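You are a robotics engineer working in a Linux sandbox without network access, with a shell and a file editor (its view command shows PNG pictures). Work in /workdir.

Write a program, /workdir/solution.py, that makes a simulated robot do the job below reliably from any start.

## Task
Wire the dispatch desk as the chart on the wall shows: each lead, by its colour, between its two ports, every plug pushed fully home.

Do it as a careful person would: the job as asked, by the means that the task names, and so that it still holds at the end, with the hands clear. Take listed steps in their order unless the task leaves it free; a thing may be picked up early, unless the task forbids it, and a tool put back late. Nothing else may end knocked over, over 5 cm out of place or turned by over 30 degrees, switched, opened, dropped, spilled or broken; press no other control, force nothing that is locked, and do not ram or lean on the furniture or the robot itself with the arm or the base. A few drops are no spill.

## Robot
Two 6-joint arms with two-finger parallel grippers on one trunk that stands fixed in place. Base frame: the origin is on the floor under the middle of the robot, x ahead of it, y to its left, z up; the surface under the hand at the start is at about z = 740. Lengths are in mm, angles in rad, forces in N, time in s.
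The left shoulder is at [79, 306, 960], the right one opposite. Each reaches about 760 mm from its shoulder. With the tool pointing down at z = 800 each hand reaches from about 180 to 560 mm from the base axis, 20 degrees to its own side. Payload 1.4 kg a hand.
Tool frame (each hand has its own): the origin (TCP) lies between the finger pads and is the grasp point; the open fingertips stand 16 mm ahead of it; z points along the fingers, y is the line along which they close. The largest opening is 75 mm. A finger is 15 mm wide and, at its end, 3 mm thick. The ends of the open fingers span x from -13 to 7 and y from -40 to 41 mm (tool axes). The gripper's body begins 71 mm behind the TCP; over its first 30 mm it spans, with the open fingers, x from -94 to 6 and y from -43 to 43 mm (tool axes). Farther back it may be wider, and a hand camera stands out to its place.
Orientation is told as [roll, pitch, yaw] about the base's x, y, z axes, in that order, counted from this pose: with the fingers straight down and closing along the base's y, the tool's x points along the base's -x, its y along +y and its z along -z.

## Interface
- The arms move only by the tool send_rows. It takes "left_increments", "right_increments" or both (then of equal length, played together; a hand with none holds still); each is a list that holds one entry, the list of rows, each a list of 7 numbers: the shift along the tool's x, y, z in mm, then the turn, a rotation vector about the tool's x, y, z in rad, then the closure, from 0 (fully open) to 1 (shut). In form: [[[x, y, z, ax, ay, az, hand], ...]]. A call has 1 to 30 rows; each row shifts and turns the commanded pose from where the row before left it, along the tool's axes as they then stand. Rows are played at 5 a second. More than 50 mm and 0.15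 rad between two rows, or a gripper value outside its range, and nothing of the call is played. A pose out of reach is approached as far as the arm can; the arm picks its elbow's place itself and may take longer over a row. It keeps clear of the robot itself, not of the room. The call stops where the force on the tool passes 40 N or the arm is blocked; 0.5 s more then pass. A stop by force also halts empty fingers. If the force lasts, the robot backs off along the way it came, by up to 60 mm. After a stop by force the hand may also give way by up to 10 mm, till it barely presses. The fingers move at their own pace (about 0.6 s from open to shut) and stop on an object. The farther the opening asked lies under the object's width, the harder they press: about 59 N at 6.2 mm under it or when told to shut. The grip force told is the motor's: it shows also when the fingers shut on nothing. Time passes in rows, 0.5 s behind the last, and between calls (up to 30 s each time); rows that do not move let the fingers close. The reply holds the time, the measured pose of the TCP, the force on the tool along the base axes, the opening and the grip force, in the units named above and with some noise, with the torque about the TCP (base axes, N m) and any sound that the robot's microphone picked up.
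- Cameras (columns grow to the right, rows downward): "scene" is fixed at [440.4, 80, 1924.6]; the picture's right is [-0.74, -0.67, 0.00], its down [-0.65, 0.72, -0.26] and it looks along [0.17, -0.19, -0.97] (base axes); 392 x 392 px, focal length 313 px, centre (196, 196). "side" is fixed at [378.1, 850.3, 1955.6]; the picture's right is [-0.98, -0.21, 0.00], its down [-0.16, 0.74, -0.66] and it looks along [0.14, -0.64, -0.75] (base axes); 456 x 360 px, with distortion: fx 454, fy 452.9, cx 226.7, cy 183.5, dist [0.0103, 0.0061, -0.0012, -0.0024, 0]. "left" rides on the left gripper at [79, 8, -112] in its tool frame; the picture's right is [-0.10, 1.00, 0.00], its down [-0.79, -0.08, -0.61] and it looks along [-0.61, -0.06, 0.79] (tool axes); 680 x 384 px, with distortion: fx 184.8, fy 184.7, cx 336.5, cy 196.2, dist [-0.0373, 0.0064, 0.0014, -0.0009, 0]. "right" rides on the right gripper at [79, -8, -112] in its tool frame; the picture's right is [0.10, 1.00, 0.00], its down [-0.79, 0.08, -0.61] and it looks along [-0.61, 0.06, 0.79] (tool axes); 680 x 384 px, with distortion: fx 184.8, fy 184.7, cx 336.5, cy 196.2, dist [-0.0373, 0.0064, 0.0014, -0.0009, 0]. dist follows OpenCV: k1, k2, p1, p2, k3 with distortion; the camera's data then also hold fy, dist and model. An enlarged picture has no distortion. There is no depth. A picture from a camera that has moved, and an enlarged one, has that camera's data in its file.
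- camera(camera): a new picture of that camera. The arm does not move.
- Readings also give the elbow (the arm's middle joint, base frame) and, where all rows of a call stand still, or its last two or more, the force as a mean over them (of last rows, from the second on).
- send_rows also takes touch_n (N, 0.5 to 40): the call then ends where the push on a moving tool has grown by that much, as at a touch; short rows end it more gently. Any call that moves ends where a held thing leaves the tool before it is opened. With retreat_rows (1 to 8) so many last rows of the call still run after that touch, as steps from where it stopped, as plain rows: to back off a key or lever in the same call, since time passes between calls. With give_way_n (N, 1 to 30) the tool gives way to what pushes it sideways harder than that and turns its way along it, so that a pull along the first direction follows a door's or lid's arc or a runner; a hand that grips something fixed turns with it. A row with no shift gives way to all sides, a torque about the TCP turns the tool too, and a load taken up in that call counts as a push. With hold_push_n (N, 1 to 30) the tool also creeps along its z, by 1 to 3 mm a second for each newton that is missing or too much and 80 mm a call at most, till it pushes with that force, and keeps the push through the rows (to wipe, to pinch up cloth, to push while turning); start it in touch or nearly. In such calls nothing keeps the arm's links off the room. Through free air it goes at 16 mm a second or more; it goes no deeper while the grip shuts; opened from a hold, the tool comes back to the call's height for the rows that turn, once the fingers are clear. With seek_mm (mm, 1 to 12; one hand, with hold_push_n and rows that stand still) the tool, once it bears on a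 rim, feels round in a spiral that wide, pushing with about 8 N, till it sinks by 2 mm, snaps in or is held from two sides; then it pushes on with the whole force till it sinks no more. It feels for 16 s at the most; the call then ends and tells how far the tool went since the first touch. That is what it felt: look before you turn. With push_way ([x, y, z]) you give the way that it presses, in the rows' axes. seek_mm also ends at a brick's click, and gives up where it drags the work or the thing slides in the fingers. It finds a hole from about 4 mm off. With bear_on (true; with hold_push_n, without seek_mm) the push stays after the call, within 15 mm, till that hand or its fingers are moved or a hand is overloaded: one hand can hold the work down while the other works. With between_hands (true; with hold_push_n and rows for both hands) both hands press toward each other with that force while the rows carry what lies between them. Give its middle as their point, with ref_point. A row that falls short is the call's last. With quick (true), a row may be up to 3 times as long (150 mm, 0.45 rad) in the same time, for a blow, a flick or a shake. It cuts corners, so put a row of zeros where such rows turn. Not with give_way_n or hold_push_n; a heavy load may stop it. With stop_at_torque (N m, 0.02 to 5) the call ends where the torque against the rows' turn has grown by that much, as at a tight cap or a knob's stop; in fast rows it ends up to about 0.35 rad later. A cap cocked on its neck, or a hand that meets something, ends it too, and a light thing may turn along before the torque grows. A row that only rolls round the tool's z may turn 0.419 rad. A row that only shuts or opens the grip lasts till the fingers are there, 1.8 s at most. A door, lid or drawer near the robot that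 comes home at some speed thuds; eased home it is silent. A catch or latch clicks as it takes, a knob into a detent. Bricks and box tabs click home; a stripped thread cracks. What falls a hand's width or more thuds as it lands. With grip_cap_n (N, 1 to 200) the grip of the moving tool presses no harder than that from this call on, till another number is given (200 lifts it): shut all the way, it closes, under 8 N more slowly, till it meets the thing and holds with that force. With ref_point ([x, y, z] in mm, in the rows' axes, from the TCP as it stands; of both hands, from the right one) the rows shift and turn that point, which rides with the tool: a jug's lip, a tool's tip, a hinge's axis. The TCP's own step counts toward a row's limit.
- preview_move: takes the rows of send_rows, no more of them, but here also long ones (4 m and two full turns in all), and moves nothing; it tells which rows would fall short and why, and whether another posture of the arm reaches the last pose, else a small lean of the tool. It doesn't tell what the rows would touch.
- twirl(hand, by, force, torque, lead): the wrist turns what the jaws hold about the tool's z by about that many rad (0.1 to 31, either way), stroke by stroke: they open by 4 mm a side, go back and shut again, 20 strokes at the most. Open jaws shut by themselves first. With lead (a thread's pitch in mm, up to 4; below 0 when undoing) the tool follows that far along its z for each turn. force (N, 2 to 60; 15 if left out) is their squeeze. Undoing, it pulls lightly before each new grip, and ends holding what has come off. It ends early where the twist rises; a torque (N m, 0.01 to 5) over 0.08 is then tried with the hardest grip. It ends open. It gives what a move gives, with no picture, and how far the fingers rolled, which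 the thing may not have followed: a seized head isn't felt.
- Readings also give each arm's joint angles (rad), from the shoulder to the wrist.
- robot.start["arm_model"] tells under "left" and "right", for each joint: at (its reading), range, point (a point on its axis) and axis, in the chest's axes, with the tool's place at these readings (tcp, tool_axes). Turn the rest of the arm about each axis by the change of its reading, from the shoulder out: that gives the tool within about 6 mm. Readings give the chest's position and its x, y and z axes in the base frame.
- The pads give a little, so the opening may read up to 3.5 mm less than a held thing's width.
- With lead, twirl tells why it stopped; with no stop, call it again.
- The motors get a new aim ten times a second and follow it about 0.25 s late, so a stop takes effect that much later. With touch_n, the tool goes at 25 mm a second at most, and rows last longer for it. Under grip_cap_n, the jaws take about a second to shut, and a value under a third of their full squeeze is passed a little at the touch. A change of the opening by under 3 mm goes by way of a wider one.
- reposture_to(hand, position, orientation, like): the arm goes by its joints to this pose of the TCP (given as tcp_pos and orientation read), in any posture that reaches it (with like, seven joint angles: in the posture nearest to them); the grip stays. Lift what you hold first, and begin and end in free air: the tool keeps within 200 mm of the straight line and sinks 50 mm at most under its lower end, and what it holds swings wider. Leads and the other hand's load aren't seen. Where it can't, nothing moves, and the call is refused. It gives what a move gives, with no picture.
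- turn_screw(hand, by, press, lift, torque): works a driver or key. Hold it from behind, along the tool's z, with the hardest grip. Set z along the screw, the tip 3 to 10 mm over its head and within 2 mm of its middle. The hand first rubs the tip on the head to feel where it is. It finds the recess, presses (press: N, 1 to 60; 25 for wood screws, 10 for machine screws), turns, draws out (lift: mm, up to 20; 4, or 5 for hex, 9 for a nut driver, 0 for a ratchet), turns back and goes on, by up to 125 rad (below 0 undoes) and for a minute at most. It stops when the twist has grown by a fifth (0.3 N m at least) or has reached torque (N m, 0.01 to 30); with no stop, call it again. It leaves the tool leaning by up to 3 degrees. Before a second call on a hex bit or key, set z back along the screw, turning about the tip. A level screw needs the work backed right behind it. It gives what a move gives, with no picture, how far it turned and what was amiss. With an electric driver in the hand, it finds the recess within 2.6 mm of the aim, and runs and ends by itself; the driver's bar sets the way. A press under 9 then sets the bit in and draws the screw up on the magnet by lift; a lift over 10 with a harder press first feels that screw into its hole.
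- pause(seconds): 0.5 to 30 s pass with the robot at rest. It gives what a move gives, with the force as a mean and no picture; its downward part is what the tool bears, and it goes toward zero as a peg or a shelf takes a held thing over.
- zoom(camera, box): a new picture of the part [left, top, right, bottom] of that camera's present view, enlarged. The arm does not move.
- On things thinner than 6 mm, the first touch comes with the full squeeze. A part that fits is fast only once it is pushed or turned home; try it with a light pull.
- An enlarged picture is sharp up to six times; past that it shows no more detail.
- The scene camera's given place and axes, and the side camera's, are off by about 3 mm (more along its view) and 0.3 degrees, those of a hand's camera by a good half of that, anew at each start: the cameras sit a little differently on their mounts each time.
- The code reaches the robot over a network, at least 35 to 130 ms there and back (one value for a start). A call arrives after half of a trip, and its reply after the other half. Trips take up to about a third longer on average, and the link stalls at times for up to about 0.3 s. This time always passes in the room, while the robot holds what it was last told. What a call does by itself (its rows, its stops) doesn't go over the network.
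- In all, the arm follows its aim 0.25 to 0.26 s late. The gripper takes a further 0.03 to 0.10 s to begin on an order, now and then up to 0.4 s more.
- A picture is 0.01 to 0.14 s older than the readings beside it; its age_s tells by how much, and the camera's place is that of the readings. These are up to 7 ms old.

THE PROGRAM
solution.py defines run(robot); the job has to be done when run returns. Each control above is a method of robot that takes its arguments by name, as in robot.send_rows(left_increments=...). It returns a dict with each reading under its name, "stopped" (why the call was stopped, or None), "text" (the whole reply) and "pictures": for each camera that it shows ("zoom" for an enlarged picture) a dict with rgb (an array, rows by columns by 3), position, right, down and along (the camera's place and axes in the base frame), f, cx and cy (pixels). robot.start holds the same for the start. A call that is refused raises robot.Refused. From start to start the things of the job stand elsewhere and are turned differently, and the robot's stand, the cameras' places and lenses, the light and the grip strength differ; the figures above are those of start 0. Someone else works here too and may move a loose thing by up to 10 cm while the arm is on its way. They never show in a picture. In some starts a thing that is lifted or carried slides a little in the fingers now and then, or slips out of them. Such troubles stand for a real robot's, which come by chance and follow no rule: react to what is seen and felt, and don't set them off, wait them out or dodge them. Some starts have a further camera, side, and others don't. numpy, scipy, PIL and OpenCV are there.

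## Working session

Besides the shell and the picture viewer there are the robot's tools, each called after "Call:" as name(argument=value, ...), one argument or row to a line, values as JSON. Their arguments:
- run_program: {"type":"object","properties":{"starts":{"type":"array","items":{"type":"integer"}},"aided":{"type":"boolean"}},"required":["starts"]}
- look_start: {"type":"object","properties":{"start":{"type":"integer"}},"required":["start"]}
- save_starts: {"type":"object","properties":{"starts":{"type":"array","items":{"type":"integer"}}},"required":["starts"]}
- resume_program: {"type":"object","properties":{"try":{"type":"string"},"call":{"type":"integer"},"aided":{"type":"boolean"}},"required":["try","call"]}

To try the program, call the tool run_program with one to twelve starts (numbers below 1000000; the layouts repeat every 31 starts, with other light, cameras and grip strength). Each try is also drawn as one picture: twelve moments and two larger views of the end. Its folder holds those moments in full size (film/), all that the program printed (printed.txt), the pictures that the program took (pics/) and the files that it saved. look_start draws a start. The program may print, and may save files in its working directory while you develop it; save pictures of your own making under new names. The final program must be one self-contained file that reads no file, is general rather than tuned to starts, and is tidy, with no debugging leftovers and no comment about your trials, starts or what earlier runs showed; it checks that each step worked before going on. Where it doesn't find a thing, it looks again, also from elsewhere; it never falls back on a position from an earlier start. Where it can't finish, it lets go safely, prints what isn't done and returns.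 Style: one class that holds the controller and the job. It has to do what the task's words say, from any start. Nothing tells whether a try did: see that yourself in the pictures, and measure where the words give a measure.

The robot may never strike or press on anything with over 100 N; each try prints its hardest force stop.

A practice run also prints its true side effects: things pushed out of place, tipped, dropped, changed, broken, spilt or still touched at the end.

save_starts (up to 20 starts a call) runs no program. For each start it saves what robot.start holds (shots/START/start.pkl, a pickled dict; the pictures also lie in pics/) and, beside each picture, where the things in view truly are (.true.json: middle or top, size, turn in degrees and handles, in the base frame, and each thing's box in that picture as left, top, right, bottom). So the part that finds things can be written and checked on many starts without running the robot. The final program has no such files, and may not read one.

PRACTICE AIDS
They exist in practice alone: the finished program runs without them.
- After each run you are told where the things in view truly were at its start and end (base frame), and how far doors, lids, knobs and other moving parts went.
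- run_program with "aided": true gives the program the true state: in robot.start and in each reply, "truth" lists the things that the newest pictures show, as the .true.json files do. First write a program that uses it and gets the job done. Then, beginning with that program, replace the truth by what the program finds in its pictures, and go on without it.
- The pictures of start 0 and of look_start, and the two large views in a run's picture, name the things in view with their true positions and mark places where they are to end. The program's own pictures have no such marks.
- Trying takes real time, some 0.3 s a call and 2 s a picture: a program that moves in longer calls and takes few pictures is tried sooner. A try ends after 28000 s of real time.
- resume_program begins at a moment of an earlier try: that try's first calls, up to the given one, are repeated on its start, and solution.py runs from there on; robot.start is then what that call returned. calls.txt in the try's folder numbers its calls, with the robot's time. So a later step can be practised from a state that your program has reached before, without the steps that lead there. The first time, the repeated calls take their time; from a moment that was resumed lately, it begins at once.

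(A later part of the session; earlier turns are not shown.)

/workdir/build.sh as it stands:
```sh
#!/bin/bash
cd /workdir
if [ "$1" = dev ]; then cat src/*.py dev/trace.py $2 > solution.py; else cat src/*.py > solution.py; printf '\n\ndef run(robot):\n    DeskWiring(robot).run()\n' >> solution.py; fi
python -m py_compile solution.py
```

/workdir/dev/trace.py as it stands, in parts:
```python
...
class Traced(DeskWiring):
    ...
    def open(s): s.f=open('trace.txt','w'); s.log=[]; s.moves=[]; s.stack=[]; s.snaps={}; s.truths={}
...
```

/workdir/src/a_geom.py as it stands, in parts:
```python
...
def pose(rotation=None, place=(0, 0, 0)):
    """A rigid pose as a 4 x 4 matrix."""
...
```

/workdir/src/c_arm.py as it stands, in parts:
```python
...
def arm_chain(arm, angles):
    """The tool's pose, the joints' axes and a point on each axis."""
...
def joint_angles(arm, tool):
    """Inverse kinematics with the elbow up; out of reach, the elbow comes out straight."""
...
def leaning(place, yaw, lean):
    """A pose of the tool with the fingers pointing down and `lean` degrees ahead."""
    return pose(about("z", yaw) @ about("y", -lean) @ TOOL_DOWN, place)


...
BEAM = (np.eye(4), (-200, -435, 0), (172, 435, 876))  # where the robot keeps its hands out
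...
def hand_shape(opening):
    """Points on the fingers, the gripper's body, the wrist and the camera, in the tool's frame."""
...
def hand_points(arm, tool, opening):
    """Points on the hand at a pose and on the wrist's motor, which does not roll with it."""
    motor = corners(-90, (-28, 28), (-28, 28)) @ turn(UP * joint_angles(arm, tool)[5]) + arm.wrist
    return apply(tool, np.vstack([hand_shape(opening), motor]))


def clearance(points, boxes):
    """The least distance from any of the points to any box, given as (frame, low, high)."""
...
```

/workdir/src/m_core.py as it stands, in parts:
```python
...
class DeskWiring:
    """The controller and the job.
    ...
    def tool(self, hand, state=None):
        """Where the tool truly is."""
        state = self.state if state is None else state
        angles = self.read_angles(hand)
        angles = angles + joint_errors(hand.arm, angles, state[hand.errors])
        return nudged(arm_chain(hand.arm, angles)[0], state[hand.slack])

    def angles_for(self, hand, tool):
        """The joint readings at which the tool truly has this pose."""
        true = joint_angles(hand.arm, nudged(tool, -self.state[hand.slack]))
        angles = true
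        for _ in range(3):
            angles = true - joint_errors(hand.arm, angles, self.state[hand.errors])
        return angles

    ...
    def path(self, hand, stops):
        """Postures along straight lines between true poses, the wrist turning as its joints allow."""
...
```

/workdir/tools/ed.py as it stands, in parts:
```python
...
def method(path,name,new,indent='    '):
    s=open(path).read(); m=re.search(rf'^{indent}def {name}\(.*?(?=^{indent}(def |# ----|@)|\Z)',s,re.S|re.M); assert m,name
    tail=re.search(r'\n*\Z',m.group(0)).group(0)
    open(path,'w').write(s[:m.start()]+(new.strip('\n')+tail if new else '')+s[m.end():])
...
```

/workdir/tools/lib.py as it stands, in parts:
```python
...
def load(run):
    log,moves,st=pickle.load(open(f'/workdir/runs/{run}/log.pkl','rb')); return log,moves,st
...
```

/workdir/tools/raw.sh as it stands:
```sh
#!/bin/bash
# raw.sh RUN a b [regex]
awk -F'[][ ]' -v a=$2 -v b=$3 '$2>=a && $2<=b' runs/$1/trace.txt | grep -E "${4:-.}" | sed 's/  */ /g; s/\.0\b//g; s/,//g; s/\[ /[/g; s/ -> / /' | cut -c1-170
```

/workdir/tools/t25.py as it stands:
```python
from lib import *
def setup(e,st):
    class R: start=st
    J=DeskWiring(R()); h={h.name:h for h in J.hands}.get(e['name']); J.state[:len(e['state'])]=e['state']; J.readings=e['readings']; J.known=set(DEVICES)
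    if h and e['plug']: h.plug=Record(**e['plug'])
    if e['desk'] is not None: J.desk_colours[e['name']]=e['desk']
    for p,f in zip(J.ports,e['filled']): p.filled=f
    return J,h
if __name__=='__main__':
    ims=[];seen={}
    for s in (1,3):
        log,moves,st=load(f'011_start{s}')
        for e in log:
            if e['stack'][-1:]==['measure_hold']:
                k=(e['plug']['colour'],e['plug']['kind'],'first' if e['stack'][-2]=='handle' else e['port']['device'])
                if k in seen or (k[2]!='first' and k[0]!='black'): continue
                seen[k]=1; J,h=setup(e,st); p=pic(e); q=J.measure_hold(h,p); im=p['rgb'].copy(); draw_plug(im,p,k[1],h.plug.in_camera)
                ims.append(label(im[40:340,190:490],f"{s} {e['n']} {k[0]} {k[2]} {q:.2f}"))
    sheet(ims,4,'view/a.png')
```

```bash
cd /workdir && tools/raw.sh 022_start22 72 165 "look_at|grip|measure|aim|feed|press|!" | head -70; echo; tools/raw.sh 022_start22 208 240 "look_at|grip|measure|aim|feed|!" 
```

```text
[75 149] look_at_fingers True [-0.6 0.2 0.2] 
[76 149] look_at_lying net 0.97 [350.5 -172.2 746.8] [-100. 1. 0.] TRUE [350 -177 746] yaw -101 tilt 90 
[86 162] grip 0 13.5 z -2.4 [-0.2 0.3 2.5] 
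[88 164] measure_hold 2 [26. 0.3 -7.7 0. 0.3 0.7] 
[90 169] look_at_port True [-50.9 27.1 21.6] [522.3 -98.4 0.2] TRUE [445 -8 801] yaw -3 tilt 91 dev [595 -100] 0 
[90 169] measure_hold 1.77 [26. 0.3 -7.7 0. -0.4 0.7] 
[96 176] look_at_port True [-9.1 0.5 4.1] [522.1 -98.2 0.2] TRUE [487 -35 783] yaw -1 tilt 90 dev [595 -100] 0 
[96 176] measure_hold 1.88 [25.9 0.3 -7.7 0. -0.4 0.7] 
[99 179] look_at_port True [-4.1 1.2 1.1] [522.1 -98.2 0.1] TRUE [492 -35 780] yaw -1 tilt 90 dev [595 -100] 0 
[99 179] aim [0. 0. 0.4] [-4.1 1.2 1.1] [-3.1 2.9 -0.6] TRUE [492 -35 780] yaw -1 tilt 90 cpu 1.3
[101 181] feed [-0.8 -0. -0.8] [-3 0.5 0.8] TRUE [495 -37 779] yaw -2 tilt 89 dev [595 -100] 0 
[102 182] press F 5 [0.7 0.4 -1.3] [-0.3 -0.1 0.4] [-6.1 1.5 -0.2] TRUE [495 -37 777] yaw -2 tilt 90 dev [595 -100] 0 
[103 183] press F 8 [1.3 1. -2.1] [-0.2 -0.2 0.3] [-9.1 0.2 2.6] TRUE [495 -37 777] yaw -2 tilt 90 dev [595 -100] 0 
[104 184] press F 11 [1.7 1.7 -3.4] [-0.1 -0.2 0.2] [-10.1 -0.1 5.6] TRUE [495 -36 777] yaw -2 tilt 90 dev [595 -100] 0 
[105 184] press F 13 [1.6 3.6 -6. ] [-0.3 -0.3 0.1] [-8.6 -1.7 4] TRUE [495 -35 774] yaw -2 tilt 90 dev [595 -100] 0 
[106 185] press F 0 [-1.5 2. -5.5] [-0. 0.3 -0.2] [-0.1 -0.8 0.2] TRUE [494 -35 774] yaw -2 tilt 90 dev [595 -100] 0 
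[107 186] press F -2 [-6.2 -0.5 -7.6] [-0.2 0.8 -0.8] [3.8 -2.5 -1.8] TRUE [491 -34 771] yaw -2 tilt 89 dev [595 -100] 0 
[109 187] measure_hold 1.9 [25.9 0.3 -7.7 0. -0.4 0.7] 
[111 190] look_at_port True [-49.4 30.5 16.9] [523.1 -97.2 0.4] TRUE [447 -5 797] yaw -2 tilt 90 dev [595 -100] 0 
[111 190] measure_hold 1.85 [26. 0.3 -7.7 0. -0.4 0.7] 
[117 197] look_at_port True [-9.3 1.2 4.9] [523. -97.3 0.2] TRUE [487 -35 784] yaw -1 tilt 90 dev [595 -100] 0 
[117 197] measure_hold 1.86 [26. 0.3 -7.7 0. -0.4 0.7] 
[120 200] look_at_port True [-4.1 -0.5 3.2] [523.1 -97.1 0.1] TRUE [493 -36 782] yaw -1 tilt 90 dev [595 -100] 0 
[126 207] look_at_port True [-8.4 1.8 3.7] [523.1 -97.3 -0.1] TRUE [489 -34 783] yaw -1 tilt 91 dev [595 -100] 0 
[126 207] measure_hold 1.88 [25.9 0.3 -7.7 0.1 -0.4 0.7] 
[129 210] look_at_port True [-2.8 -0.7 2.4] [523.1 -97.2 -0.2] TRUE [494 -36 781] yaw -1 tilt 91 dev [595 -100] 0 
[129 210] aim [0. 0. 1.] [-2.8 -0.7 2.4] [-0.3 0.7 -0.4] TRUE [494 -36 781] yaw -1 tilt 91 cpu 2.9
[131 213] feed [-2. -1.2 -2.2] [-3 1.5 1.5] TRUE [495 -37 777] yaw -2 tilt 90 dev [595 -100] 0 
[132 213] press F 5 [-0.5 -1.3 -1.2] [-0. -0.1 0.1] [-6.9 3.6 0.1] TRUE [495 -37 777] yaw -2 tilt 90 dev [595 -100] 0 
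[133 214] press F 8 [0. -0.2 -1.7] [0. -0. 0.3] [-7 -0.9 1.6] TRUE [495 -37 777] yaw -2 tilt 90 dev [595 -100] 0 
[134 215] press F 11 [0.7 0.6 -2.2] [0.2 0.1 0.3] [-7 -3.8 4.3] TRUE [495 -37 777] yaw -2 tilt 90 dev [595 -100] 0 
[135 216] press F 13 [0.7 1.3 -3.8] [0.1 0.2 0.1] [-12.4 -0.8 7.6] TRUE [495 -37 777] yaw -2 tilt 90 dev [595 -100] 0 
[136 216] press F 15 [0.9 2.3 -7.9] [0.2 0.5 0.3] [-14.7 2 8] TRUE [495 -36 773] yaw -2 tilt 91 dev [595 -100] 0 
[137 217] press F 0 [-3.8 1.4 -8.8] [0.4 0.8 -0.5] [0.9 -1.2 0.2] TRUE [493 -34 771] yaw -3 tilt 90 dev [595 -100] 0 
[138 218] press F -2 [-9.1 1.1 -12.5] [0.5 1.1 -0.7] [1.7 -1.2 -0.8] TRUE [490 -31 767] yaw -2 tilt 90 dev [595 -100] 0 
[140 219] measure_hold 1.84 [25.9 0.3 -7.7 0.1 -0.4 0.7] 
[142 222] look_at_port True [-48.9 30.7 19.3] [523.7 -96.7 0.4] TRUE [448 -4 799] yaw -2 tilt 91 dev [595 -100] 0 
[142 222] measure_hold 1.8 [25.9 0.3 -7.6 0.1 -0.7 0.7] 
[148 230] look_at_port True [-9.3 1.9 0.4] [523.2 -96.8 0.2] TRUE [487 -34 780] yaw -1 tilt 91 dev [595 -100] 0 
[148 230] measure_hold 1.84 [25.9 0.3 -7.4 0.1 -1. 0.7] 
[151 233] look_at_port True [-3.4 1.1 -0.6] [523.2 -96.8 0.1] TRUE [493 -35 778] yaw -1 tilt 91 dev [595 -100] 0 
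[151 233] aim [0. 0. -1.3] [-3.4 1.1 -0.6] [-0.8 0.6 -0.2] TRUE [493 -35 778] yaw -1 tilt 91 cpu 1.3
[153 235] feed [-1. -0.1 -2.3] [-2.9 0.3 1.5] TRUE [495 -36 777] yaw -1 tilt 91 dev [595 -100] 0 
[154 236] press F 5 [1.3 0.6 -0.4] [0.6 -0.5 0.3] [-2.3 -2.6 0.9] TRUE [496 -36 777] yaw -2 tilt 91 dev [595 -100] 0 
[155 236] press F 8 [1.5 1.3 -1.3] [0.5 -0.6 0.3] [-5.4 -1.3 2.9] TRUE [496 -35 778] yaw -2 tilt 91 dev [595 -100] 0 
[156 237] press F 11 [2.4 2. -1.9] [0.5 -0.6 0.4] [-10.6 -1.7 8.5] TRUE [496 -35 778] yaw -2 tilt 91 dev [595 -100] 0 
[157 238] press F 13 [2.8 2.3 -2.3] [0.5 -0.5 0.1] [-12.4 -2.7 11.2] TRUE [496 -35 778] yaw -2 tilt 91 dev [595 -100] 0 
[158 239] press F 15 [3. 2.9 -2.8] [0.5 -0.5 0.1] [-14 -1.9 11.5] TRUE [496 -35 778] yaw -2 tilt 91 dev [595 -100] 0 
[159 240] press F 17 [3.3 3.5 -3. ] [0.4 -0.4 0.2] [-15.9 -1 12.9] TRUE [497 -35 778] yaw -2 tilt 91 dev [595 -100] 0 
[160 240] press F 19 [3.9 3.9 -3.7] [0.3 -0.3 0.2] [-18.4 -0.7 16.7] TRUE [497 -35 778] yaw -2 tilt 91 dev [595 -100] 0 
[161 241] press F 21 [4.1 4.4 -4.2] [0.4 -0.3 0.2] [-19.6 -1.5 17.5] TRUE [497 -35 778] yaw -2 tilt 91 dev [595 -100] 0 
[162 242] press F 0 [-0.2 0.5 -1.3] [0.2 0.2 -0.5] [-2.1 -0.6 2.3] TRUE [496 -35 778] yaw -2 tilt 91 dev [595 -100] 0 
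[163 243] press F -2 [-6.1 -1.3 -4.1] [0.2 1.1 -0.6] [-0.6 0.4 -1.2] TRUE [492 -34 776] yaw -2 tilt 90 dev [595 -100] 0 

[210 362] look_at_fingers True [-0.6 0.2 0.5] 
[211 362] look_at_lying net 0.99 [367.2 -141.1 748.2] [-79. 2. -1.] TRUE [368 -146 746] yaw -79 tilt 90 
[220 374] grip 0 13.1 z -1.3 [-1 0.8 1.1] 
[222 376] measure_hold 1.97 [29. 0. -8.9 0. 0.3 0. ] 
[224 380] look_at_port True [-50.7 27.5 20.6] [521.9 -98.2 0.2] TRUE [444 -7 801] yaw -2 tilt 90 dev [595 -100] 0 
[224 380] measure_hold 1.73 [29. -0. -9.1 0. -0. 0. ] 
[230 387] look_at_port True [-9.3 1.2 4.7] [521.9 -98. 0. ] TRUE [486 -34 784] yaw -1 tilt 90 dev [595 -100] 0 
[230 387] measure_hold 1.87 [28.9 -0. -8.9 0. 0.3 0. ] 
[233 390] look_at_port True [-4.1 0.7 2.1] [521.9 -97.9 -0.1] TRUE [491 -35 782] yaw -1 tilt 90 dev [595 -100] 0 
[233 390] aim [0. 1.3 0.6] [-4.1 0.7 2.1] [-1.4 1.2 0.4] TRUE [491 -35 782] yaw -1 tilt 90 cpu 1.5
[236 394] feed [1.9 0.7 0.2] [-1.4 0.7 -0.4] TRUE [497 -35 780] yaw -1 tilt 89 dev [595 -100] 0 
[240 397] ! ['heard: snap']
```

```bash
cd /workdir && tools/raw.sh 022_start26 256 375 "look_at|grip|measure|aim|feed|press F 5|!" | head -70; echo; tools/raw.sh 022_start26 487 545 "look_at|grip|measure|aim|feed|!"; cat tools/hf.py; cat tools/holds.py
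```

```text
[259 409] look_at_lying barrel 0.79 [324.7 178.8 748. ] [98. -3. -1.] TRUE [321 176 746] yaw 98 tilt 90 
[268 422] grip 0 10.3 z -0.2 [0.9 -0.1 -0.4] 
[270 423] measure_hold 1.16 [25.7 0.6 -6. -0. -7.8 2.6] 
[292 441] look_at_port True [-51.3 -26.6 24.2] [475. 73.8 -0.2] TRUE [395 48 803] yaw -2 tilt 83 cpu 1
[292 441] measure_hold 0.7 [25.7 0.6 -6. -0. -7.8 2.6] 
[298 449] look_at_port True [-8.4 2.3 5.4] [474.2 73.3 0.1] TRUE [437 77 784] yaw -3 tilt 84 
[298 449] measure_hold 0.7 [25.6 0.6 -6. -0.1 -7.8 2.6] 
[301 452] look_at_port True [-3.4 -0.4 -0.8] [474.1 73.3 0.1] TRUE [442 74 778] yaw -3 tilt 83 
[307 458] look_at_port True [-10.3 0.2 4.6] [474.1 73.1 0.1] TRUE [435 75 784] yaw -3 tilt 84 
[307 458] measure_hold 0.74 [25.6 0.6 -5.9 -0.1 -7.8 2.6] 
[309 461] aim [0. 0. 0.4] [-4. -0.7 2.4] [-1.7 -1.9 -0.2] TRUE [441 74 781] yaw -3 tilt 84 cpu 1.8
[312 464] feed [1.6 -0.3 -1.4] [-2.6 -2.3 -0.2] TRUE [446 75 778] yaw -3 tilt 83 
[319 470] measure_hold 0.88 [25.6 0.6 -5.9 -0.1 -7.8 2.6] 
[325 474] look_at_port True [-47.2 -31.6 18.8] [474.5 73.5 -0.3] TRUE [398 43 798] yaw -3 tilt 83 cpu 1.5
[325 474] measure_hold 0.59 [25.6 0.6 -5.9 -0.1 -7.8 2.6] 
[332 484] look_at_port True [-7. 1.4 4.4] [474. 73. -0.1] TRUE [438 76 783] yaw -3 tilt 84 
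[332 484] measure_hold 0.69 [25.5 0.6 -5.9 -0.1 -7.8 2.6] 
[335 487] look_at_port True [-2.1 -1.1 2.2] [474. 73.1 -0.1] TRUE [443 74 781] yaw -3 tilt 84 
[335 487] aim [0. 0. 1.] [-2.1 -1.1 2.2] [-1 -0.9 0.7] TRUE [443 74 781] yaw -3 tilt 84 cpu 1.1
[338 490] feed [1.8 1.5 -1.6] [-4.7 -2.3 -0.1] TRUE [446 77 777] yaw -3 tilt 83 
[345 496] measure_hold 0.8 [25.5 0.6 -5.9 -0.1 -7.8 2.6] 
[351 501] look_at_port True [-48.8 -30.2 20.4] [474.5 73.3 -0.3] TRUE [397 45 799] yaw -3 tilt 83 cpu 1.5
[351 501] measure_hold 0.68 [25.6 0.6 -5.9 -0.1 -7.8 2.6] 
[357 509] look_at_port True [-8.4 0.4 3.3] [474.1 73.1 -0.1] TRUE [437 75 782] yaw -3 tilt 83 
[357 509] measure_hold 0.7 [25.5 0.6 -5.9 -0.1 -7.8 2.6] 
[360 512] look_at_port True [-2.5 -0.1 -0.1] [474.1 73. -0. ] TRUE [443 75 779] yaw -3 tilt 83 
[360 512] aim [0. 0. -1.3] [-2.5 -0.1 -0.1] [-1.9 -0.8 -0.2] TRUE [443 75 779] yaw -3 tilt 83 cpu 1.1
[363 515] feed [1.5 0. -3.4] [-2.1 -1.2 0.9] TRUE [446 75 776] yaw -3 tilt 83 

[489 716] look_at_fingers True [-1.2 0.2 1.5] 
[490 716] look_at_lying barrel 0.88 [341.5 114.2 750.8] [82. 15. -3.] TRUE [339 111 750] yaw 72 tilt 73 
[492 719] look_at_lying barrel 0.87 [342.6 115.2 747.8] [82. 13. 1.] TRUE [339 111 750] yaw 72 tilt 73 
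[502 732] grip 0 10.3 z -0.8 [-0.9 -1.1 0.4] 
[504 734] measure_hold 1.14 [25.8 0. -6.7 -0. 2.6 0. ] 
[521 747] look_at_port True [-48.7 -29.9 25. ] [473.6 73.5 0.1] TRUE [396 45 805] yaw 1 tilt 91 cpu 1.1
[521 747] measure_hold 0.96 [25.8 0. -6.7 -0. 2.6 -0. ] 
[528 756] look_at_port True [-7.4 3.7 2.7] [473.3 73.1 -0.1] TRUE [437 79 783] yaw 1 tilt 91 
[528 756] measure_hold 0.91 [25.6 -0. -6.7 -0. 2.6 -0. ] 
[530 758] look_at_port True [-4.4 2.3 2.4] [473.2 73. -0.1] TRUE [440 77 782] yaw 1 tilt 91 
[536 764] look_at_port True [-9. 1.2 2.2] [473.2 73. -0.1] TRUE [435 76 782] yaw 2 tilt 92 
[536 764] measure_hold 0.98 [25.6 -0. -6.7 -0. 2.6 -0. ] 
[538 767] aim [0. 1.3 0.6] [-3.6 1.5 1.5] [-0.3 -0.8 0] TRUE [440 76 781] yaw 2 tilt 92 cpu 2
[542 771] feed [3.8 -0.6 -0.9] [-2.4 -2.2 1.1] TRUE [448 75 780] yaw 2 tilt 91 
# hf.py RUN:n ... : in-hand prior (yellow) and fit (magenta)
from t25 import *
ims=[]
for a in sys.argv[1:]:
    run,n=a.split(':'); log,moves,st=load(run); e=[e for e in log if e['n']==int(n)][0]
    J,h=setup(e,st); p=pic(e); im=p['rgb'].copy(); draw_plug(im,p,h.plug.kind,h.plug.in_camera,(255,255,0))
    h.plug.views={}; q=J.measure_hold(h,'x',-9,p); draw_plug(im,p,h.plug.kind,h.plug.in_camera)
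    ims.append(label(im[:,140:540],f'{a} {q:.2f} m{J.state[h.mount][:3].round(1)}'))
sheet(ims,int(os.environ.get('C',3)),'view/a.png',float(os.environ.get('S',1)))
from t25 import *
from multiprocessing import Pool
S=pickle.load(open('holds.pkl','rb')); st=load('018_start8')[2]
class R: start=st
SKIP=os.environ.get('SKIP','none').split(',')
def one(s):
    J=DeskWiring(R()); h=J.hands[s['pics'][0]['name']=='right']; h.plug=Record(**{**s['plug'],'views':{}}); out=[]
    err=lambda p:-attitude(p['camera']@h.plug.in_camera)[1]-(p['tilt']-90)
    e0=err(s['pics'][0])
    for p in s['pics']:
        if p['stage'] in SKIP: continue
        if p['stage']=='handle' and out: p['stage']='plug_in'
        J.camera=lambda hand,state=None:p['camera']
        if p['desk'] is not None: J.desk_colours[h.name]=p['desk']
        q=MEASURE(J,h,pic(p),p['stage']); c=apply(p['camera']@h.plug.in_camera,((PLUGS[h.plug.kind].tip[0]-38)/2,0,0))
        out.append((p['n'],p['stage'],err(p),q,c[2]-p['z']))
    return e0,out
def MEASURE(J,h,p,stage): return J.measure_hold(h,stage,{'handle':.6,'aim':1.1,'bring':1.1,'plug_in':.9}[stage],p)
if os.path.exists('tools/holds_try.py'): exec(open('tools/holds_try.py').read())
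if __name__=='__main__':
    S=[s for s in S if s['pics'] and (len(sys.argv)<2 or s['plug']['colour'] in sys.argv[1:])]; A=[]
    for s,(e0,out) in zip(S,Pool(2).map(one,S)):
        a=[o[2] for o in out if o[1]=='aim']; A+=[(s['plug']['colour'],x) for x in a]
        if max(abs(o[2]) for o in out)>3.5 or abs(e0)>4: print(s['run'][2]+s['run'][9:],out[0][0],s['plug']['colour'],s['dev'],f'{e0:.0f} :',*[f'{o[1][0]}{o[2]:.0f}({o[3]:.1f})' for o in out])
    for c in CHART:
        x=np.array([x for k,x in A if k==c])
        if len(x): print(c,len(x),f'mean {x.mean():.1f} median abs {np.median(abs(x)):.1f} >3: {(abs(x)>3).sum()} >6: {(abs(x)>6).sum()}')
```

```bash
cd /workdir && cat src/d_plugs.py
```

```text
# -------------------------------------------------------------------------------------- the plugs
# A plug's frame lies in the middle of its shoulder, with x pointing out through its metal tip.

PLUGS = {"usb_a": Record(width=17.0, height=10.0, tip=(9.0, 12.0, 4.5)),
         "usb_c": Record(width=14.0, height=10.0, tip=(6.5, 8.3, 2.6)),
         "net": Record(width=14.0, height=12.0, tip=(13.0, 11.7, 8.0)),
         "barrel": Record(width=12.0, height=12.0, tip=(9.5, 5.5, 5.5))}
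BODY, TAIL = 28.0, 38.0  # from the shoulder to the end of the body, and to the start of the cable
MAP_LEVEL = DESK + 5.5
DESK_COLOUR = np.array([0.93, 0.855, 0.735], np.float32)  # with a white plug as 1


def ramp(values, zero, one):
    return np.clip((values - zero) / (one - zero), 0, 1)


def desk_colour(rgb):
    """The colour of the bare desk in a picture that shows much of it."""
    pixels = rgb[::3, ::3].reshape(-1, 3).astype(np.float32) + 1
    tints = np.log(pixels[:, ::2] / pixels[:, 1:2])
    likely = pixels[:, 1] > 0.6 * np.percentile(pixels[:, 1], 85)
    middle = np.log(DESK_COLOUR[::2] / DESK_COLOUR[1]) - (0.0, 0.05)
    for radius in (0.25, 0.12, 0.08, 0.06):
        near = likely & (np.linalg.norm(tints - middle, axis=1) < radius)
        if near.sum() < 50:
            return None
        middle = np.median(tints[near], axis=0)
    return np.median(pixels[near], axis=0)


def likeness(balanced, colour):
    """How much each pixel looks like a lead of this colour, from 0 to 1."""
    red, green, blue = np.moveaxis(balanced, -1, 0)
    if colour == "red":
        return ramp((red - np.maximum(green, blue)) / (red + 0.08), 0.3, 0.5)
    if colour == "green":
        return ramp((green - np.maximum(red, blue)) / (green + 0.08), 0.08, 0.28)
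    if colour == "yellow":
        return (ramp((green - blue) / (green + 0.08), 0.33, 0.53)
                * ramp(red / (green + 0.01), 0.8, 1.0) * ramp(green / (red + 0.01), 0.5, 0.65))
    if colour == "white":
        return (ramp(np.abs(red - blue + 0.01) / (red + 0.05), 0.16, 0.08) * ramp(green, 0.35, 0.55)
                * ramp(np.abs(2 * green - red - blue) / (green + 0.05), 0.3, 0.2))
    return ramp(balanced.max(-1), 0.5, 0.26)


@lru_cache(maxsize=None)
def plug_parts(kind):
    """Points whose convex hulls are a plug's body, its strain relief, its tip and its cable's start."""
    def section(x, width, height, round_):
        angles = np.linspace(0, 2 * np.pi, 40, endpoint=False)
        outline = (np.column_stack([np.cos(angles), np.sin(angles)]) * (width / 2, height / 2)
                   if round_ else box_outline(0, 0, width, height))
        return np.column_stack([np.full(len(outline), x), outline])

    plug, round_, edge = PLUGS[kind], kind == "barrel", 1.2
    body = []
    for angle in np.radians([0, 30, 60, 90]):
        along, inset = edge * (1 - np.cos(angle)), 2 * edge * (1 - np.sin(angle))
        body += [section(x, plug.width - inset, plug.height - inset, round_)
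                 for x in (-along, along - BODY)]
    if not round_:
        ball = np.array([turn(UP * yaw) @ (np.cos(pitch), 0, np.sin(pitch))
                         for yaw in np.radians(range(0, 360, 30))
                         for pitch in np.radians(range(-90, 91, 30))])
        corners = np.vstack([section(x, plug.width - 2 * edge, plug.height - 2 * edge, False)
                             for x in (-edge, edge - BODY)])
        body = [corner + edge * ball for corner in corners]
    return (np.vstack(body),
            np.vstack([section(-BODY, 7.6, 7.6, True), section(-TAIL, 5.6, 5.6, True)]),
            np.vstack([section(x, *plug.tip[1:], round_) for x in (0, plug.tip[0] - 1)]),
            np.vstack([section(-TAIL, 4.5, 4.5, True), section(-TAIL - 14, 8, 8, True)]))


def plug_outline(picture, kind, plug_in_camera, spacing=1.0):
    """Points of a plug on its outline as seen, with their outward normals in the picture."""
    parts = plug_parts(kind)
    flats = [project(picture, apply(plug_in_camera, part)).astype(np.float32) for part in parts]
    hulls = [cv2.convexHull(pixels, returnPoints=False)[:, 0] for pixels in flats]
    scale = picture["f"] / max(plug_in_camera[2, 3], 30.0)
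    hiding = (0, 1, 3) if inverse(plug_in_camera)[0, 3] < 0 else (0, 1, 2, 3)
    places, normals = [], []
    for index in (0, 1):
        ring = np.r_[hulls[index], hulls[index][0]]
        sides = np.diff(flats[index][ring], axis=0)
        lengths = np.linalg.norm(sides, axis=1) + 1e-6
        run = np.r_[0, np.cumsum(lengths)]
        at = np.arange(0, run[-1], max(spacing * scale, run[-1] / 200))
        side = np.searchsorted(run, at, "right") - 1
        points = np.column_stack([np.interp(at, run, values) for values in parts[index][ring].T])
        free = [all(cv2.pointPolygonTest(flats[other][hulls[other]], tuple(pixel), True) < -0.2 * scale
                    for other in hiding if other != index)
                for pixel in project(picture, apply(plug_in_camera, points))]
        places.append(points[free])
        normals.append((sides[side, ::-1] * (1, -1) / lengths[side, None])[free])
    return np.vstack(places), np.vstack(normals), scale


def prepared(picture, camera, colour, desk):
    """What the plug finders need of a picture, for one colour."""
    balanced = blur(picture["rgb"].astype(np.float32), 0.6) * (DESK_COLOUR / desk)
    return Record(picture=picture, camera=camera, balanced=balanced, like=likeness(balanced, colour))


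def seen_at(view, image, points):
    """One of a view's images at a two-dimensional array of points; zero where they are out of sight."""
    local = apply(inverse(view.camera), points)
    pixels = project(view.picture, local)
    values = sample(image, pixels)
    values[~in_picture(view.picture, pixels) | (local[..., 2] < 40)] = 0
    return values


def grid(*ranges):
    """All shifts within (reach, step) along x, y and z."""
    return corners(*[np.arange(-int(reach / step), int(reach / step) + 1) * step for reach, step in ranges])


def search_plug(view, kind, guesses, shifts, count=1):
    """Tries each guess of a plug's pose with all shifts; returns the best as (score, pose).

    The score tells how much more the colour shows within the outline than around it.
    """
    results = []
    for guess in guesses:
        local = inverse(view.camera) @ guess
        places, normals, scale = plug_outline(view.picture, kind, local, 2.0)
        pixels = project(view.picture, apply(local, places) + (shifts @ view.camera[:3, :3])[:, None])
        scores = np.mean([sample(view.like, pixels - step * normals)
                          - sample(view.like, pixels + step * normals)
                          for step in (max(0.7 * scale, 1.2), max(1.8 * scale, 2.0))], axis=(0, 2))
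        results.append((scores.max(), shifted(guess, shifts[scores.argmax()])))
    return sorted(results, key=lambda result: -result[0])[:count]


def outline_edges(view, kind, plug, reach):
    """Finds the edges within `reach` mm of a plug's outline."""
    local = inverse(view.camera) @ plug
    places, normals, scale = plug_outline(view.picture, kind, local)
    pixels = project(view.picture, apply(local, places))
    step = max(0.5, 0.08 * scale)
    gap, span = int(round(max(1.5, 0.45 * scale) / step)), int(max(2.0, reach * scale) / step)
    across = np.arange(-span - gap, span + gap + 1) * step
    lines = [pixels[:, None] + across[:, None] * normals[:, None]
             + part * scale * (normals[:, ::-1] * (1, -1))[:, None] for part in (-0.3, 0, 0.3)]
    shades = np.mean([sample(view.balanced, line) for line in lines], axis=0)
    likes = np.mean([sample(view.like, line) for line in lines], axis=0)
    dim, light = np.sqrt(shades + 0.02) * 1.5, shades ** 2
    strength, slope = (np.linalg.norm(ndimage.gaussian_filter1d(values, 1.3, axis=1, order=1), axis=2)[:, gap:-gap]
                       for values in (dim, light))
    border = likes[:, :-2 * gap] * (1.25 - likes[:, 2 * gap:])
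    rows, best = np.arange(len(places)), (strength * border)[:, 1:-1].argmax(1) + 1
    for _ in range(3):
        best = np.clip(best + np.argmax([slope[rows, best + k] for k in (-1, 0, 1)], axis=0) - 1,
                       1, 2 * span - 1)
    offset = best - span + np.clip(peak_offset(*[slope[rows, best + k] for k in (-1, 0, 1)]), -1, 1)
    contrast = np.linalg.norm(dim[rows, best] - dim[rows, best + 2 * gap], axis=1) + 1e-6
    doubt = np.hypot(0.3, 0.08 * scale) * (1 + 0.05 / contrast) / np.sqrt(border[rows, best] + 1e-3)
    wanted = in_picture(view.picture, pixels, 3)
    good = wanted & (border[rows, best] > 0.14) & (contrast > 0.05)
    return Record(places=places[good], normals=normals[good], doubt=doubt[good], wanted=places[wanted],
                  pixels=(pixels + normals * (offset * step)[:, None])[good])


def fit_plug(view, kind, prior, deviations):
    """Fits a plug's pose to its edges; `deviations` bound it around `prior`, in the plug's axes.

    A colour may seem to swell or shrink the plug a little. The fit's quality is the share of
    the outline that lies on edges, the front end counting more.
    """
    def placed(x):
        return prior @ middle @ pose(turn(x[3:6]), x[:3]) @ inverse(middle)

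    def misfit(x):
        seen = project(view.picture, apply(inverse(view.camera) @ placed(x), edges.places))
        return (((seen - edges.pixels) * edges.normals).sum(1) + x[6]) / edges.doubt

    middle, twist, deviations = pose(None, (-BODY / 2, 0, 0)), np.zeros(7), np.r_[deviations, 0.6]
    for reach in (2.0, 1.2, 0.7):
        edges = outline_edges(view, kind, placed(twist), reach)
        if len(edges.places) < 12:
            return Record(kind=kind, pose=prior, quality=0.0)
        twist = solve(lambda x: np.r_[misfit(x), x / deviations], twist, deviations / 500, 5, len(edges.places))[0]
    agreed = edges.places[np.abs(misfit(twist)) < 2.5]
    front = (agreed[:, 0] > -2).sum() / max((edges.wanted[:, 0] > -2).sum(), 3)
    return Record(kind=kind, pose=placed(twist),
                  quality=0.75 * len(agreed) / len(edges.wanted) + 0.25 * front
                  - 0.004 * np.sum((twist / deviations) ** 2))


def turned(middle, yaw, pitch=0.0, roll=0.0):
    """The pose of a plug by the middle of its body; a pitch above zero dips the tip."""
    return pose(about("z", yaw) @ about("y", pitch) @ about("x", roll), middle) @ pose(None, (BODY / 2, 0, 0))


def lying(kind, place, yaw, pitch=0.0, roll=0.0):
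    """The pose of a plug that rests on the desk with the middle of its body over a place."""
    plug = turned((*place[:2], DESK), yaw, pitch, roll)
    return shifted(plug, UP * (DESK - apply(plug, np.vstack(plug_parts(kind)[:3]))[:, 2].min()))


def middle_of(plug):
    return apply(plug, (-BODY / 2, 0, 0))


def attitude(plug):
    """A plug's yaw, pitch and roll in degrees; both ways up count as the same."""
    yaw, pitch, roll = Rotation.from_matrix(plug[:3, :3]).as_euler("ZYX", degrees=True)
    return yaw, pitch, wrap(2 * roll) / 2


def desk_points(low, high):
    """A millimetre grid at the height of a lying plug's middle, indexed by x and y."""
    x, y = np.meshgrid(np.arange(low[0], high[0]), np.arange(low[1], high[1]), indexing="ij")
    return np.stack([x, y, np.full(x.shape, MAP_LEVEL)], -1)


def cast(camera, points):
    """The desk points that lie behind these points, as a camera sees them."""
    rays = points - camera[:3, 3]
    return camera[:3, 3] + rays * (MAP_LEVEL - camera[2, 3]) / rays[:, 2:]


def outline_score(view, kind, plug):
    return search_plug(view, kind, [plug], np.zeros((1, 3)))[0][0]


def fit_lying(view, kind, guesses, shifts, count=3):
    """The best fit of a lying plug near some guesses; its merit is 1 where all of it shows."""
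    rays = np.array([[(-TAIL - run * np.cos(bend), run * np.sin(bend), -1) for run in (3, 7, 11, 15)]
                     for bend in np.linspace(-0.5, 0.5, 9)])
    best = Record(kind=kind, pose=guesses[0], merit=0.0)
    for score, guess in search_plug(view, kind, guesses, shifts, count):
        if score > 0.25:
            fit = fit_plug(view, kind, guess, spread([6, 6, 2], [6, 3, 10]))
            level = turned(middle_of(fit.pose), *attitude(fit.pose)[:2])
            fit.merit = (0.45 * outline_score(view, kind, fit.pose) + 0.35 * fit.quality
                         + 0.2 * seen_at(view, view.like, apply(level, rays)).mean(1).max())
            best = max(best, fit, key=lambda each: each.merit)
    return best


def fit_tilted(view, level_fit):
    """The better of a level fit and the best fit of that plug tipped or rolled."""
    if not 0 < level_fit.merit < 0.96:
        return level_fit
    kind, middle = level_fit.kind, middle_of(level_fit.pose)
    rolls = (0,) if kind == "barrel" else (0, 22, -22, 45, -45, 68, -68, 90)
    guesses = [lying(kind, middle, heading(level_fit.pose) + yaw, pitch, roll)
               for yaw, pitch, roll in product((-6, 0, 6), (-8, 0, 9, 18), rolls)]
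    fit = fit_lying(view, kind, guesses, grid((14, 1.0), (14, 1.0), (0, 1)), 6)
    return fit if fit.merit > level_fit.merit + 0.04 + 0.005 * abs(attitude(fit.pose)[1]) else level_fit


def find_lying(view, kind, points, allowed):
    """The plugs of a view's colour that lie on the allowed part of a grid of desk points."""
    thick = blur(seen_at(view, view.like, points) * allowed, 3.5)
    blobs = blur(thick, 2) - blur(thick, 12)
    peaks = np.argwhere((blobs == ndimage.maximum_filter(blobs, 17)) & (blobs > 0.2) & (thick > 0.52))
    fits = [fit_lying(view, kind, [lying(kind, points[tuple(peak)], yaw) for yaw in range(0, 360, 12)],
                      grid((10, 1.25), (10, 1.25), (0, 1)))
            for peak in sorted(peaks, key=lambda at: -blobs[tuple(at)])[:6]]
    return [fit for fit in fits if fit.merit > 0.58]


@lru_cache(maxsize=None)
def body_rim(kind):
    """Points round the section of a plug's body, with their outward normals."""
    plug = PLUGS[kind]
    radius = plug.width / 2 if kind == "barrel" else 1.2
    angles = np.linspace(0, 2 * np.pi, 64, endpoint=False)
    ways = np.column_stack([0 * angles, np.cos(angles) * plug.width, np.sin(angles) * plug.height]) / 2
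    ways /= np.maximum(np.abs(np.cos(angles)), np.abs(np.sin(angles)))[:, None]
    reach = np.array([0, plug.width / 2 - radius, plug.height / 2 - radius])
    core = np.clip(ways, -reach, reach)
    normals = (ways - core) / np.linalg.norm(ways - core, axis=1, keepdims=True)
    return core + radius * normals, normals


def rim_scores(view, plug, places, normals, shifts):
    """For each shift of a plug, in its own axes, how well these rim points lie on edges of its colour."""
    def beside(image, way):
        return [seen_at(view, image, apply(plug, places + side * way + shifts[:, None])) for side in (-1, 1)]

    across, along = (np.linalg.norm(np.subtract(*beside(view.shades, 0.3 * way)), axis=2)
                     for way in (normals, np.cross(normals, (1, 0, 0))))
    inside, outside = beside(view.like, 0.7 * normals)
    return np.mean((across - along) / (across + along + 0.15) * (0.6 + 0.4 * inside) + 0.4 * (inside - outside), 1)


def rear_scores(view, kind, face, shifts):
    places, normals = body_rim(kind)
    beside_cable = np.abs(places[:, 1]) > 3
    return rim_scores(view, face, places[beside_cable], normals[beside_cable], shifts)


def rear_faces(view, kind, prior):
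    """The likeliest poses of a held plug's rear face, at different heights, each with its score."""
    shifts, rolls = grid((6, 3), (1.5, 0.3), (9, 0.3)), np.array([0] if kind == "barrel" else [0, 6, -6, 12, -12])
    faces = [prior @ pose(about("x", roll), (0.8 - BODY, 0, 0)) for roll in rolls]
    scores = (np.array([rear_scores(view, kind, face, shifts) for face in faces])
              - np.linalg.norm(shifts[:, :2] / (50, 20), axis=1) - np.abs(rolls[:, None]) / 150)
    found = []
    for _ in range(4):
        face, shift = np.unravel_index(scores.argmax(), scores.shape)
        found.append((scores.max(), faces[face] @ pose(None, shifts[shift])))
        scores[:, np.abs(shifts[:, 2] - shifts[shift, 2]) < 1.7] = -1
    return found


def fit_held(view, earlier, kind, prior):
    """Finds a plug between the fingers: its place by its rear face, its pitch by its front edge.

    The top mirrors what lies ahead, so its edge is also sought in earlier views of the same hold.
    """
    def front_scores(each):
        return (rim_scores(each, ahead, places[top], normals[top], shifts)
                - 0.3 * seen_at(each, each.like, apply(ahead, beyond)).mean(1))

    (places, normals), size, length = body_rim(kind), PLUGS[kind], BODY - 1.6
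    view.shades = np.log(blur(view.balanced, view.picture["f"] / 1000) + 0.05)
    top = (normals[:, 2] > 0.7) & (np.abs(places[:, 1]) < size.width / 2 - 1.8)
    shifts, faces, fits = grid((0, 1), (0.6, 0.3), (13, 0.15)), rear_faces(view, kind, prior), []
    beyond = corners(0, range(-3, 4), np.arange(1, 6) + size.height / 2) + shifts[:, None]
    view.rear_score = faces[0][0]
    for rear, face in faces:
        eye, ahead = apply(inverse(face), view.camera[:3, 3]), face @ pose(None, (length, 0, 0))
        top_shown = shifts[:, 2] - length * (eye[2] - size.height / 2) / eye[0]
        alike = [each for each in earlier
                 if rear_scores(each, kind, face, grid((0, 1), (0.3, 0.3), (0.3, 0.3))).max() > 0.8 * each.rear_score]
        front = np.mean([front_scores(each) for each in [view] + alike], axis=0)
        front = np.where(top_shown < 2.2, np.minimum(front, 0.3), front) - (top_shown < -1)
        slid = (inverse(prior) @ face)[2, 3] + shifts[:, 2] / 3
        scores = front + rear - np.linalg.norm(shifts / (1, 10, 45), axis=1) - np.abs(slid) / 25
        _, left, up = shifts[scores.argmax()] / length
        fits.append(Record(pose=face @ pose(turn((0, -up, left))) @ pose(None, (BODY - 0.8, 0, 0)), score=scores.max()))
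    return max(fits, key=lambda fit: fit.score)


def find_fingertip(view, tip):
    """How well a fingertip stands out, and how far from its place it is seen, in a view in the tool's frame."""
    backs, mirror = np.arange(1.5, 13, 1.5)[:, None], (1, np.sign(tip[1]), 1)
    places = np.vstack([(0, 1.3, 0) + backs * (0, 0.165, -1), (0, -1.5, 0) + backs * (-1, 0, -0.1),
                        corners(0, np.linspace(-0.6, 0.8, 6), 0)])
    normals = np.repeat([(0, 1, 0), (0, -1, 0), (1, 0, 0.3)], (8, 8, 6), axis=0)
    shifts, shade = grid((7, 0.2), (6, 0.2), (0, 1)), np.log(view.balanced.max(-1) + 0.05)
    scores = np.mean([np.tanh(np.subtract(*(seen_at(view, shade, tip + (places + way * normals) * mirror + shifts[:, None])
                                            for way in (step, -step)))) for step in (0.35, 0.9)], axis=(0, 2))
    return scores.max(), shifts[scores.argmax()]


def find_cable(like, points):
    """Places along the thin lines in a map of one colour, with the lines' directions in degrees."""
    xx, xy, yy = (ndimage.gaussian_filter(like, 2.5, order) for order in ((2, 0), (1, 1), (0, 2)))
    ridge = np.hypot(xx - yy, 2 * xy) - xx - yy
    on = (ridge > 0.08) & (ridge > 0.93 * ndimage.maximum_filter(ridge, 5)) & (blur(like, 4) < 0.57)
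    return points[on], np.degrees(np.arctan2(2 * xy, xx - yy)[on] / 2)


def same_plug(one, other):
    along, across = np.abs(about("z", -heading(one)) @ (middle_of(other) - middle_of(one)))[:2]
    return along < 24 and across < 9


def grasp_on(height, yaw, lean, at):
    """The tool's pose on a plug: fingertips level with its underside, `at` mm behind the shoulder."""
    tool = leaning((0, 0, 0), yaw, lean)
    tips = apply(tool, FINGERTIP)
    touch = np.average(tips, axis=0, weights=np.exp(-tips[:, 2] / 5))
    return shifted(tool, (-at - touch[0], 0, -height / 2 - tips[:, 2].min()))
```

```bash
cd /workdir && cat tools/t25.py; cat > tools/t70.py <<'E'
from t25 import *
import glob,re
np.set_printoptions(precision=0,suppress=True,linewidth=200)
def info(h,a):
    T,ax,P=arm_chain(h.arm,a); pts=hand_points(h.arm,T,16); n=len(hand_shape(16))
    d=np.array([clearance(p[None],[BEAM]) for p in pts])
    return f'tcp {T[:3,3]} wrist {P[4]} j4 {P[3]} elbow {P[2]} hand {d[:n].min():.0f} {pts[d[:n].argmin()]} motor {d[n:].min():.0f} {pts[n+d[n:].argmin()]} minx {pts[pts[:,0].argmin()]}'
for r in sorted(glob.glob('runs/0[12]*_start*')):
    if not os.path.exists(r+'/trace.txt'): continue
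    L=[l for l in open(r+'/trace.txt') if "robot's body" in l]
    if not L or int(r[5:8])<13: continue
    log,moves,st=load(r[5:])
    class R: start=st
    J=DeskWiring(R())
    for l in L[:4]:
        n=int(l[1:].split()[0]); m=[m for m in moves if m[0]==n][0]; h=J.hands[m[1]=='right']
        print(r[5:],n,m[1][0],info(h,m[4]))
E
python tools/t70.py
```

```text
from lib import *
def setup(e,st):
    class R: start=st
    J=DeskWiring(R()); h={h.name:h for h in J.hands}.get(e['name']); J.state[:len(e['state'])]=e['state']; J.readings=e['readings']; J.known=set(DEVICES)
    if h and e['plug']: h.plug=Record(**e['plug'])
    if e['desk'] is not None: J.desk_colours[e['name']]=e['desk']
    for p,f in zip(J.ports,e['filled']): p.filled=f
    return J,h
if __name__=='__main__':
    ims=[];seen={}
    for s in (1,3):
        log,moves,st=load(f'011_start{s}')
        for e in log:
            if e['stack'][-1:]==['measure_hold']:
                k=(e['plug']['colour'],e['plug']['kind'],'first' if e['stack'][-2]=='handle' else e['port']['device'])
                if k in seen or (k[2]!='first' and k[0]!='black'): continue
                seen[k]=1; J,h=setup(e,st); p=pic(e); q=J.measure_hold(h,p); im=p['rgb'].copy(); draw_plug(im,p,k[1],h.plug.in_camera)
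                ims.append(label(im[40:340,190:490],f"{s} {e['n']} {k[0]} {k[2]} {q:.2f}"))
    sheet(ims,4,'view/a.png')
022_start21 479 r tcp [ 242. -263.  927.] wrist [ 227. -284. 1097.] j4 [ 201. -287. 1166.] elbow [ -49. -310. 1190.] hand 74 [ 238. -251.  910.] motor 270 [ 324. -299. 1099.] minx [ 111. -289. 1025.]
022_start21 487 r tcp [ 243. -266.  927.] wrist [ 228. -288. 1097.] j4 [ 203. -290. 1166.] elbow [ -48. -308. 1191.] hand 75 [ 239. -254.  910.] motor 269 [ 325. -304. 1098.] minx [ 112. -291. 1024.]
022_start21 495 r tcp [ 241. -271.  930.] wrist [ 227. -291. 1100.] j4 [ 202. -292. 1170.] elbow [ -49. -306. 1190.] hand 75 [ 238. -259.  913.] motor 271 [ 324. -309. 1101.] minx [ 111. -289. 1029.]
022_start26 701 r tcp [ 233. -255.  917.] wrist [ 228. -270. 1088.] j4 [ 207. -274. 1159.] elbow [ -39. -318. 1195.] hand 59 [ 227. -245.  900.] motor 258 [ 314. -223. 1092.] minx [ 111. -291. 1022.]
022_start26 709 r tcp [ 238. -262.  916.] wrist [ 228. -283. 1086.] j4 [ 205. -285. 1156.] elbow [ -43. -310. 1193.] hand 65 [ 233. -251.  899.] motor 259 [ 326. -296. 1084.] minx [ 112. -298. 1016.]
```

```bash
cd /workdir && cat > /tmp/e.py <<'E'
exec(open('tools/ed.py').read())
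method(M,'path','''    def path(self, hand, stops):
        """Postures along lines between true poses, bent round the shoulder, the wrist turning as its joints allow."""
        low, high = hand.arm.limits.T + [[0.02], [-0.02]]
        low[2] = 0.3
        ends = [np.clip(self.angles_for(hand, stop), low, high) for stop in stops]
        postures = []
        for first, last in zip(ends, ends[1:]):
            start, goal = (arm_chain(hand.arm, angles)[0][:3, 3] - hand.arm.base for angles in (first, last))
            count = int(max(np.linalg.norm(goal - start) / 24, np.abs(last - first).max() / 0.1)) + 1
            for part in np.arange(1, count + 1) / count:
                rotation = arm_chain(hand.arm, first + (last - first) * part)[0][:3, :3]
                place = start + (goal - start) * part
                berth = min(230, (1 - part) * np.hypot(*start[:2]) + part * np.hypot(*goal[:2]))
                place[:2] *= max(1, berth / np.hypot(*place[:2]))
                postures.append(np.clip(joint_angles(hand.arm, pose(rotation, hand.arm.base + place)), low, high))
        return postures
''',4)
E
cat tools/ed.py; python /tmp/e.py && grep -n -A18 "def path" src/m_core.py && ./build.sh dev
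```

```text
import re
def sub(path,old,new):
    s=open(path).read(); assert s.count(old)==1,(path,old[:60],s.count(old)); open(path,'w').write(s.replace(old,new))
def method(path,name,new,indent='    '):
    s=open(path).read(); m=re.search(rf'^{indent}def {name}\(.*?(?=^{indent}(def |# ----|@)|\Z)',s,re.S|re.M); assert m,name
    tail=re.search(r'\n*\Z',m.group(0)).group(0)
    open(path,'w').write(s[:m.start()]+(new.strip('\n')+tail if new else '')+s[m.end():])
M,N,D='src/m_core.py','src/n_job.py','src/d_plugs.py'Traceback (most recent call last):
  File "/tmp/e.py", line 2, in <module>
    method(M,'path','''    def path(self, hand, stops):
    ~~~~~~^^^^^^^^^^^^^^^^^^^^^^^^^^^^^^^^^^^^^^^^^^^^^
            """Postures along lines between true poses, bent round the shoulder, the wrist turning as its joints allow."""
            ^^^^^^^^^^^^^^^^^^^^^^^^^^^^^^^^^^^^^^^^^^^^^^^^^^^^^^^^^^^^^^^^^^^^^^^^^^^^^^^^^^^^^^^^^^^^^^^^^^^^^^^^^^^^^^
    ...<13 lines>...
            return postures
            ^^^^^^^^^^^^^^^
    ''',4)
    ^^^^^^
  File "<string>", line 5, in method
AssertionError: path
```

```bash
cd /workdir && sed -i "s/^''',4)/''')/" /tmp/e.py && python /tmp/e.py && grep -c berth src/m_core.py && ./build.sh dev && cat > tools/t71.py <<'E'
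from t25 import *
np.set_printoptions(precision=0,suppress=True,linewidth=200)
log,moves,st=load('022_start21'); e=[e for e in log if e['n']==478][0]; J,_=setup(e,st); h=J.hands[1]
P=J.path(h,[J.tool(h),leaning((230,0,820),91,46)])
for a in P: print(arm_chain(h.arm,a)[0][:3,3],end=' ')
E
head -20 tools/lib.py; python tools/t71.py
```

```text
2
from common import *
import time,os
for f in sorted(glob.glob('/workdir/src/*.py')): pass
exec(''.join(open(f).read() for f in sorted(glob.glob('/workdir/src/*.py'))))
def draw_plug(im,p,kind,G,col=(255,0,255),k=1):
    pl,n,sc=plug_outline(p,kind,G)
    for u in project(p,apply(G,pl)): cv2.circle(im,tuple(np.int32(np.round(((u+.5)*k-.5)*16))),12,col,-1,cv2.LINE_AA,4)
    u=project(p,apply(G,[PLUGS[kind].tip[0],0,0])); cv2.drawMarker(im,tuple(np.int32((u+.5)*k)),col,cv2.MARKER_CROSS,8)
def load(run):
    log,moves,st=pickle.load(open(f'/workdir/runs/{run}/log.pkl','rb')); return log,moves,st
def pic(e):
    p=dict(e['picture']); p['rgb']=cv2.imdecode(np.frombuffer(e['png'],np.uint8),1); return p
def true_plug(e,colour,near):
    T=[t for t in e['truth'] or [] if t['name']==colour+' plug']
    return min(T,key=lambda t:np.linalg.norm(t['centre']-near)) if T else None
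def sheet(ims,cols,out,scale=1.0):
    h=max(i.shape[0] for i in ims); w=max(i.shape[1] for i in ims); rows=-(-len(ims)//cols)
    M=np.zeros((rows*h,cols*w,3),np.uint8)
    for k,i in enumerate(ims): M[k//cols*h:k//cols*h+i.shape[0],k%cols*w:k%cols*w+i.shape[1]]=i
    if scale!=1: M=cv2.resize(M,None,fx=scale,fy=scale,interpolation=cv2.INTER_AREA)
[ 246. -453.  992.] [ 248. -432.  984.] [ 259. -416.  976.] [ 268. -397.  968.] [ 277. -375.  961.] [ 284. -351.  953.] [ 289. -324.  945.] [ 290. -296.  937.] [ 288. -268.  929.] [ 282. -241.  922.] [ 274. -217.  914.] [ 264. -195.  906.] [ 254. -176.  898.] [ 242. -160.  891.] [ 237. -141.  883.] [ 237. -118.  875.] [236. -96. 867.] [235. -74. 859.] [235. -52. 852.] [234. -29. 844.] [233.  -7. 836.] [233.  15. 828.] 
```

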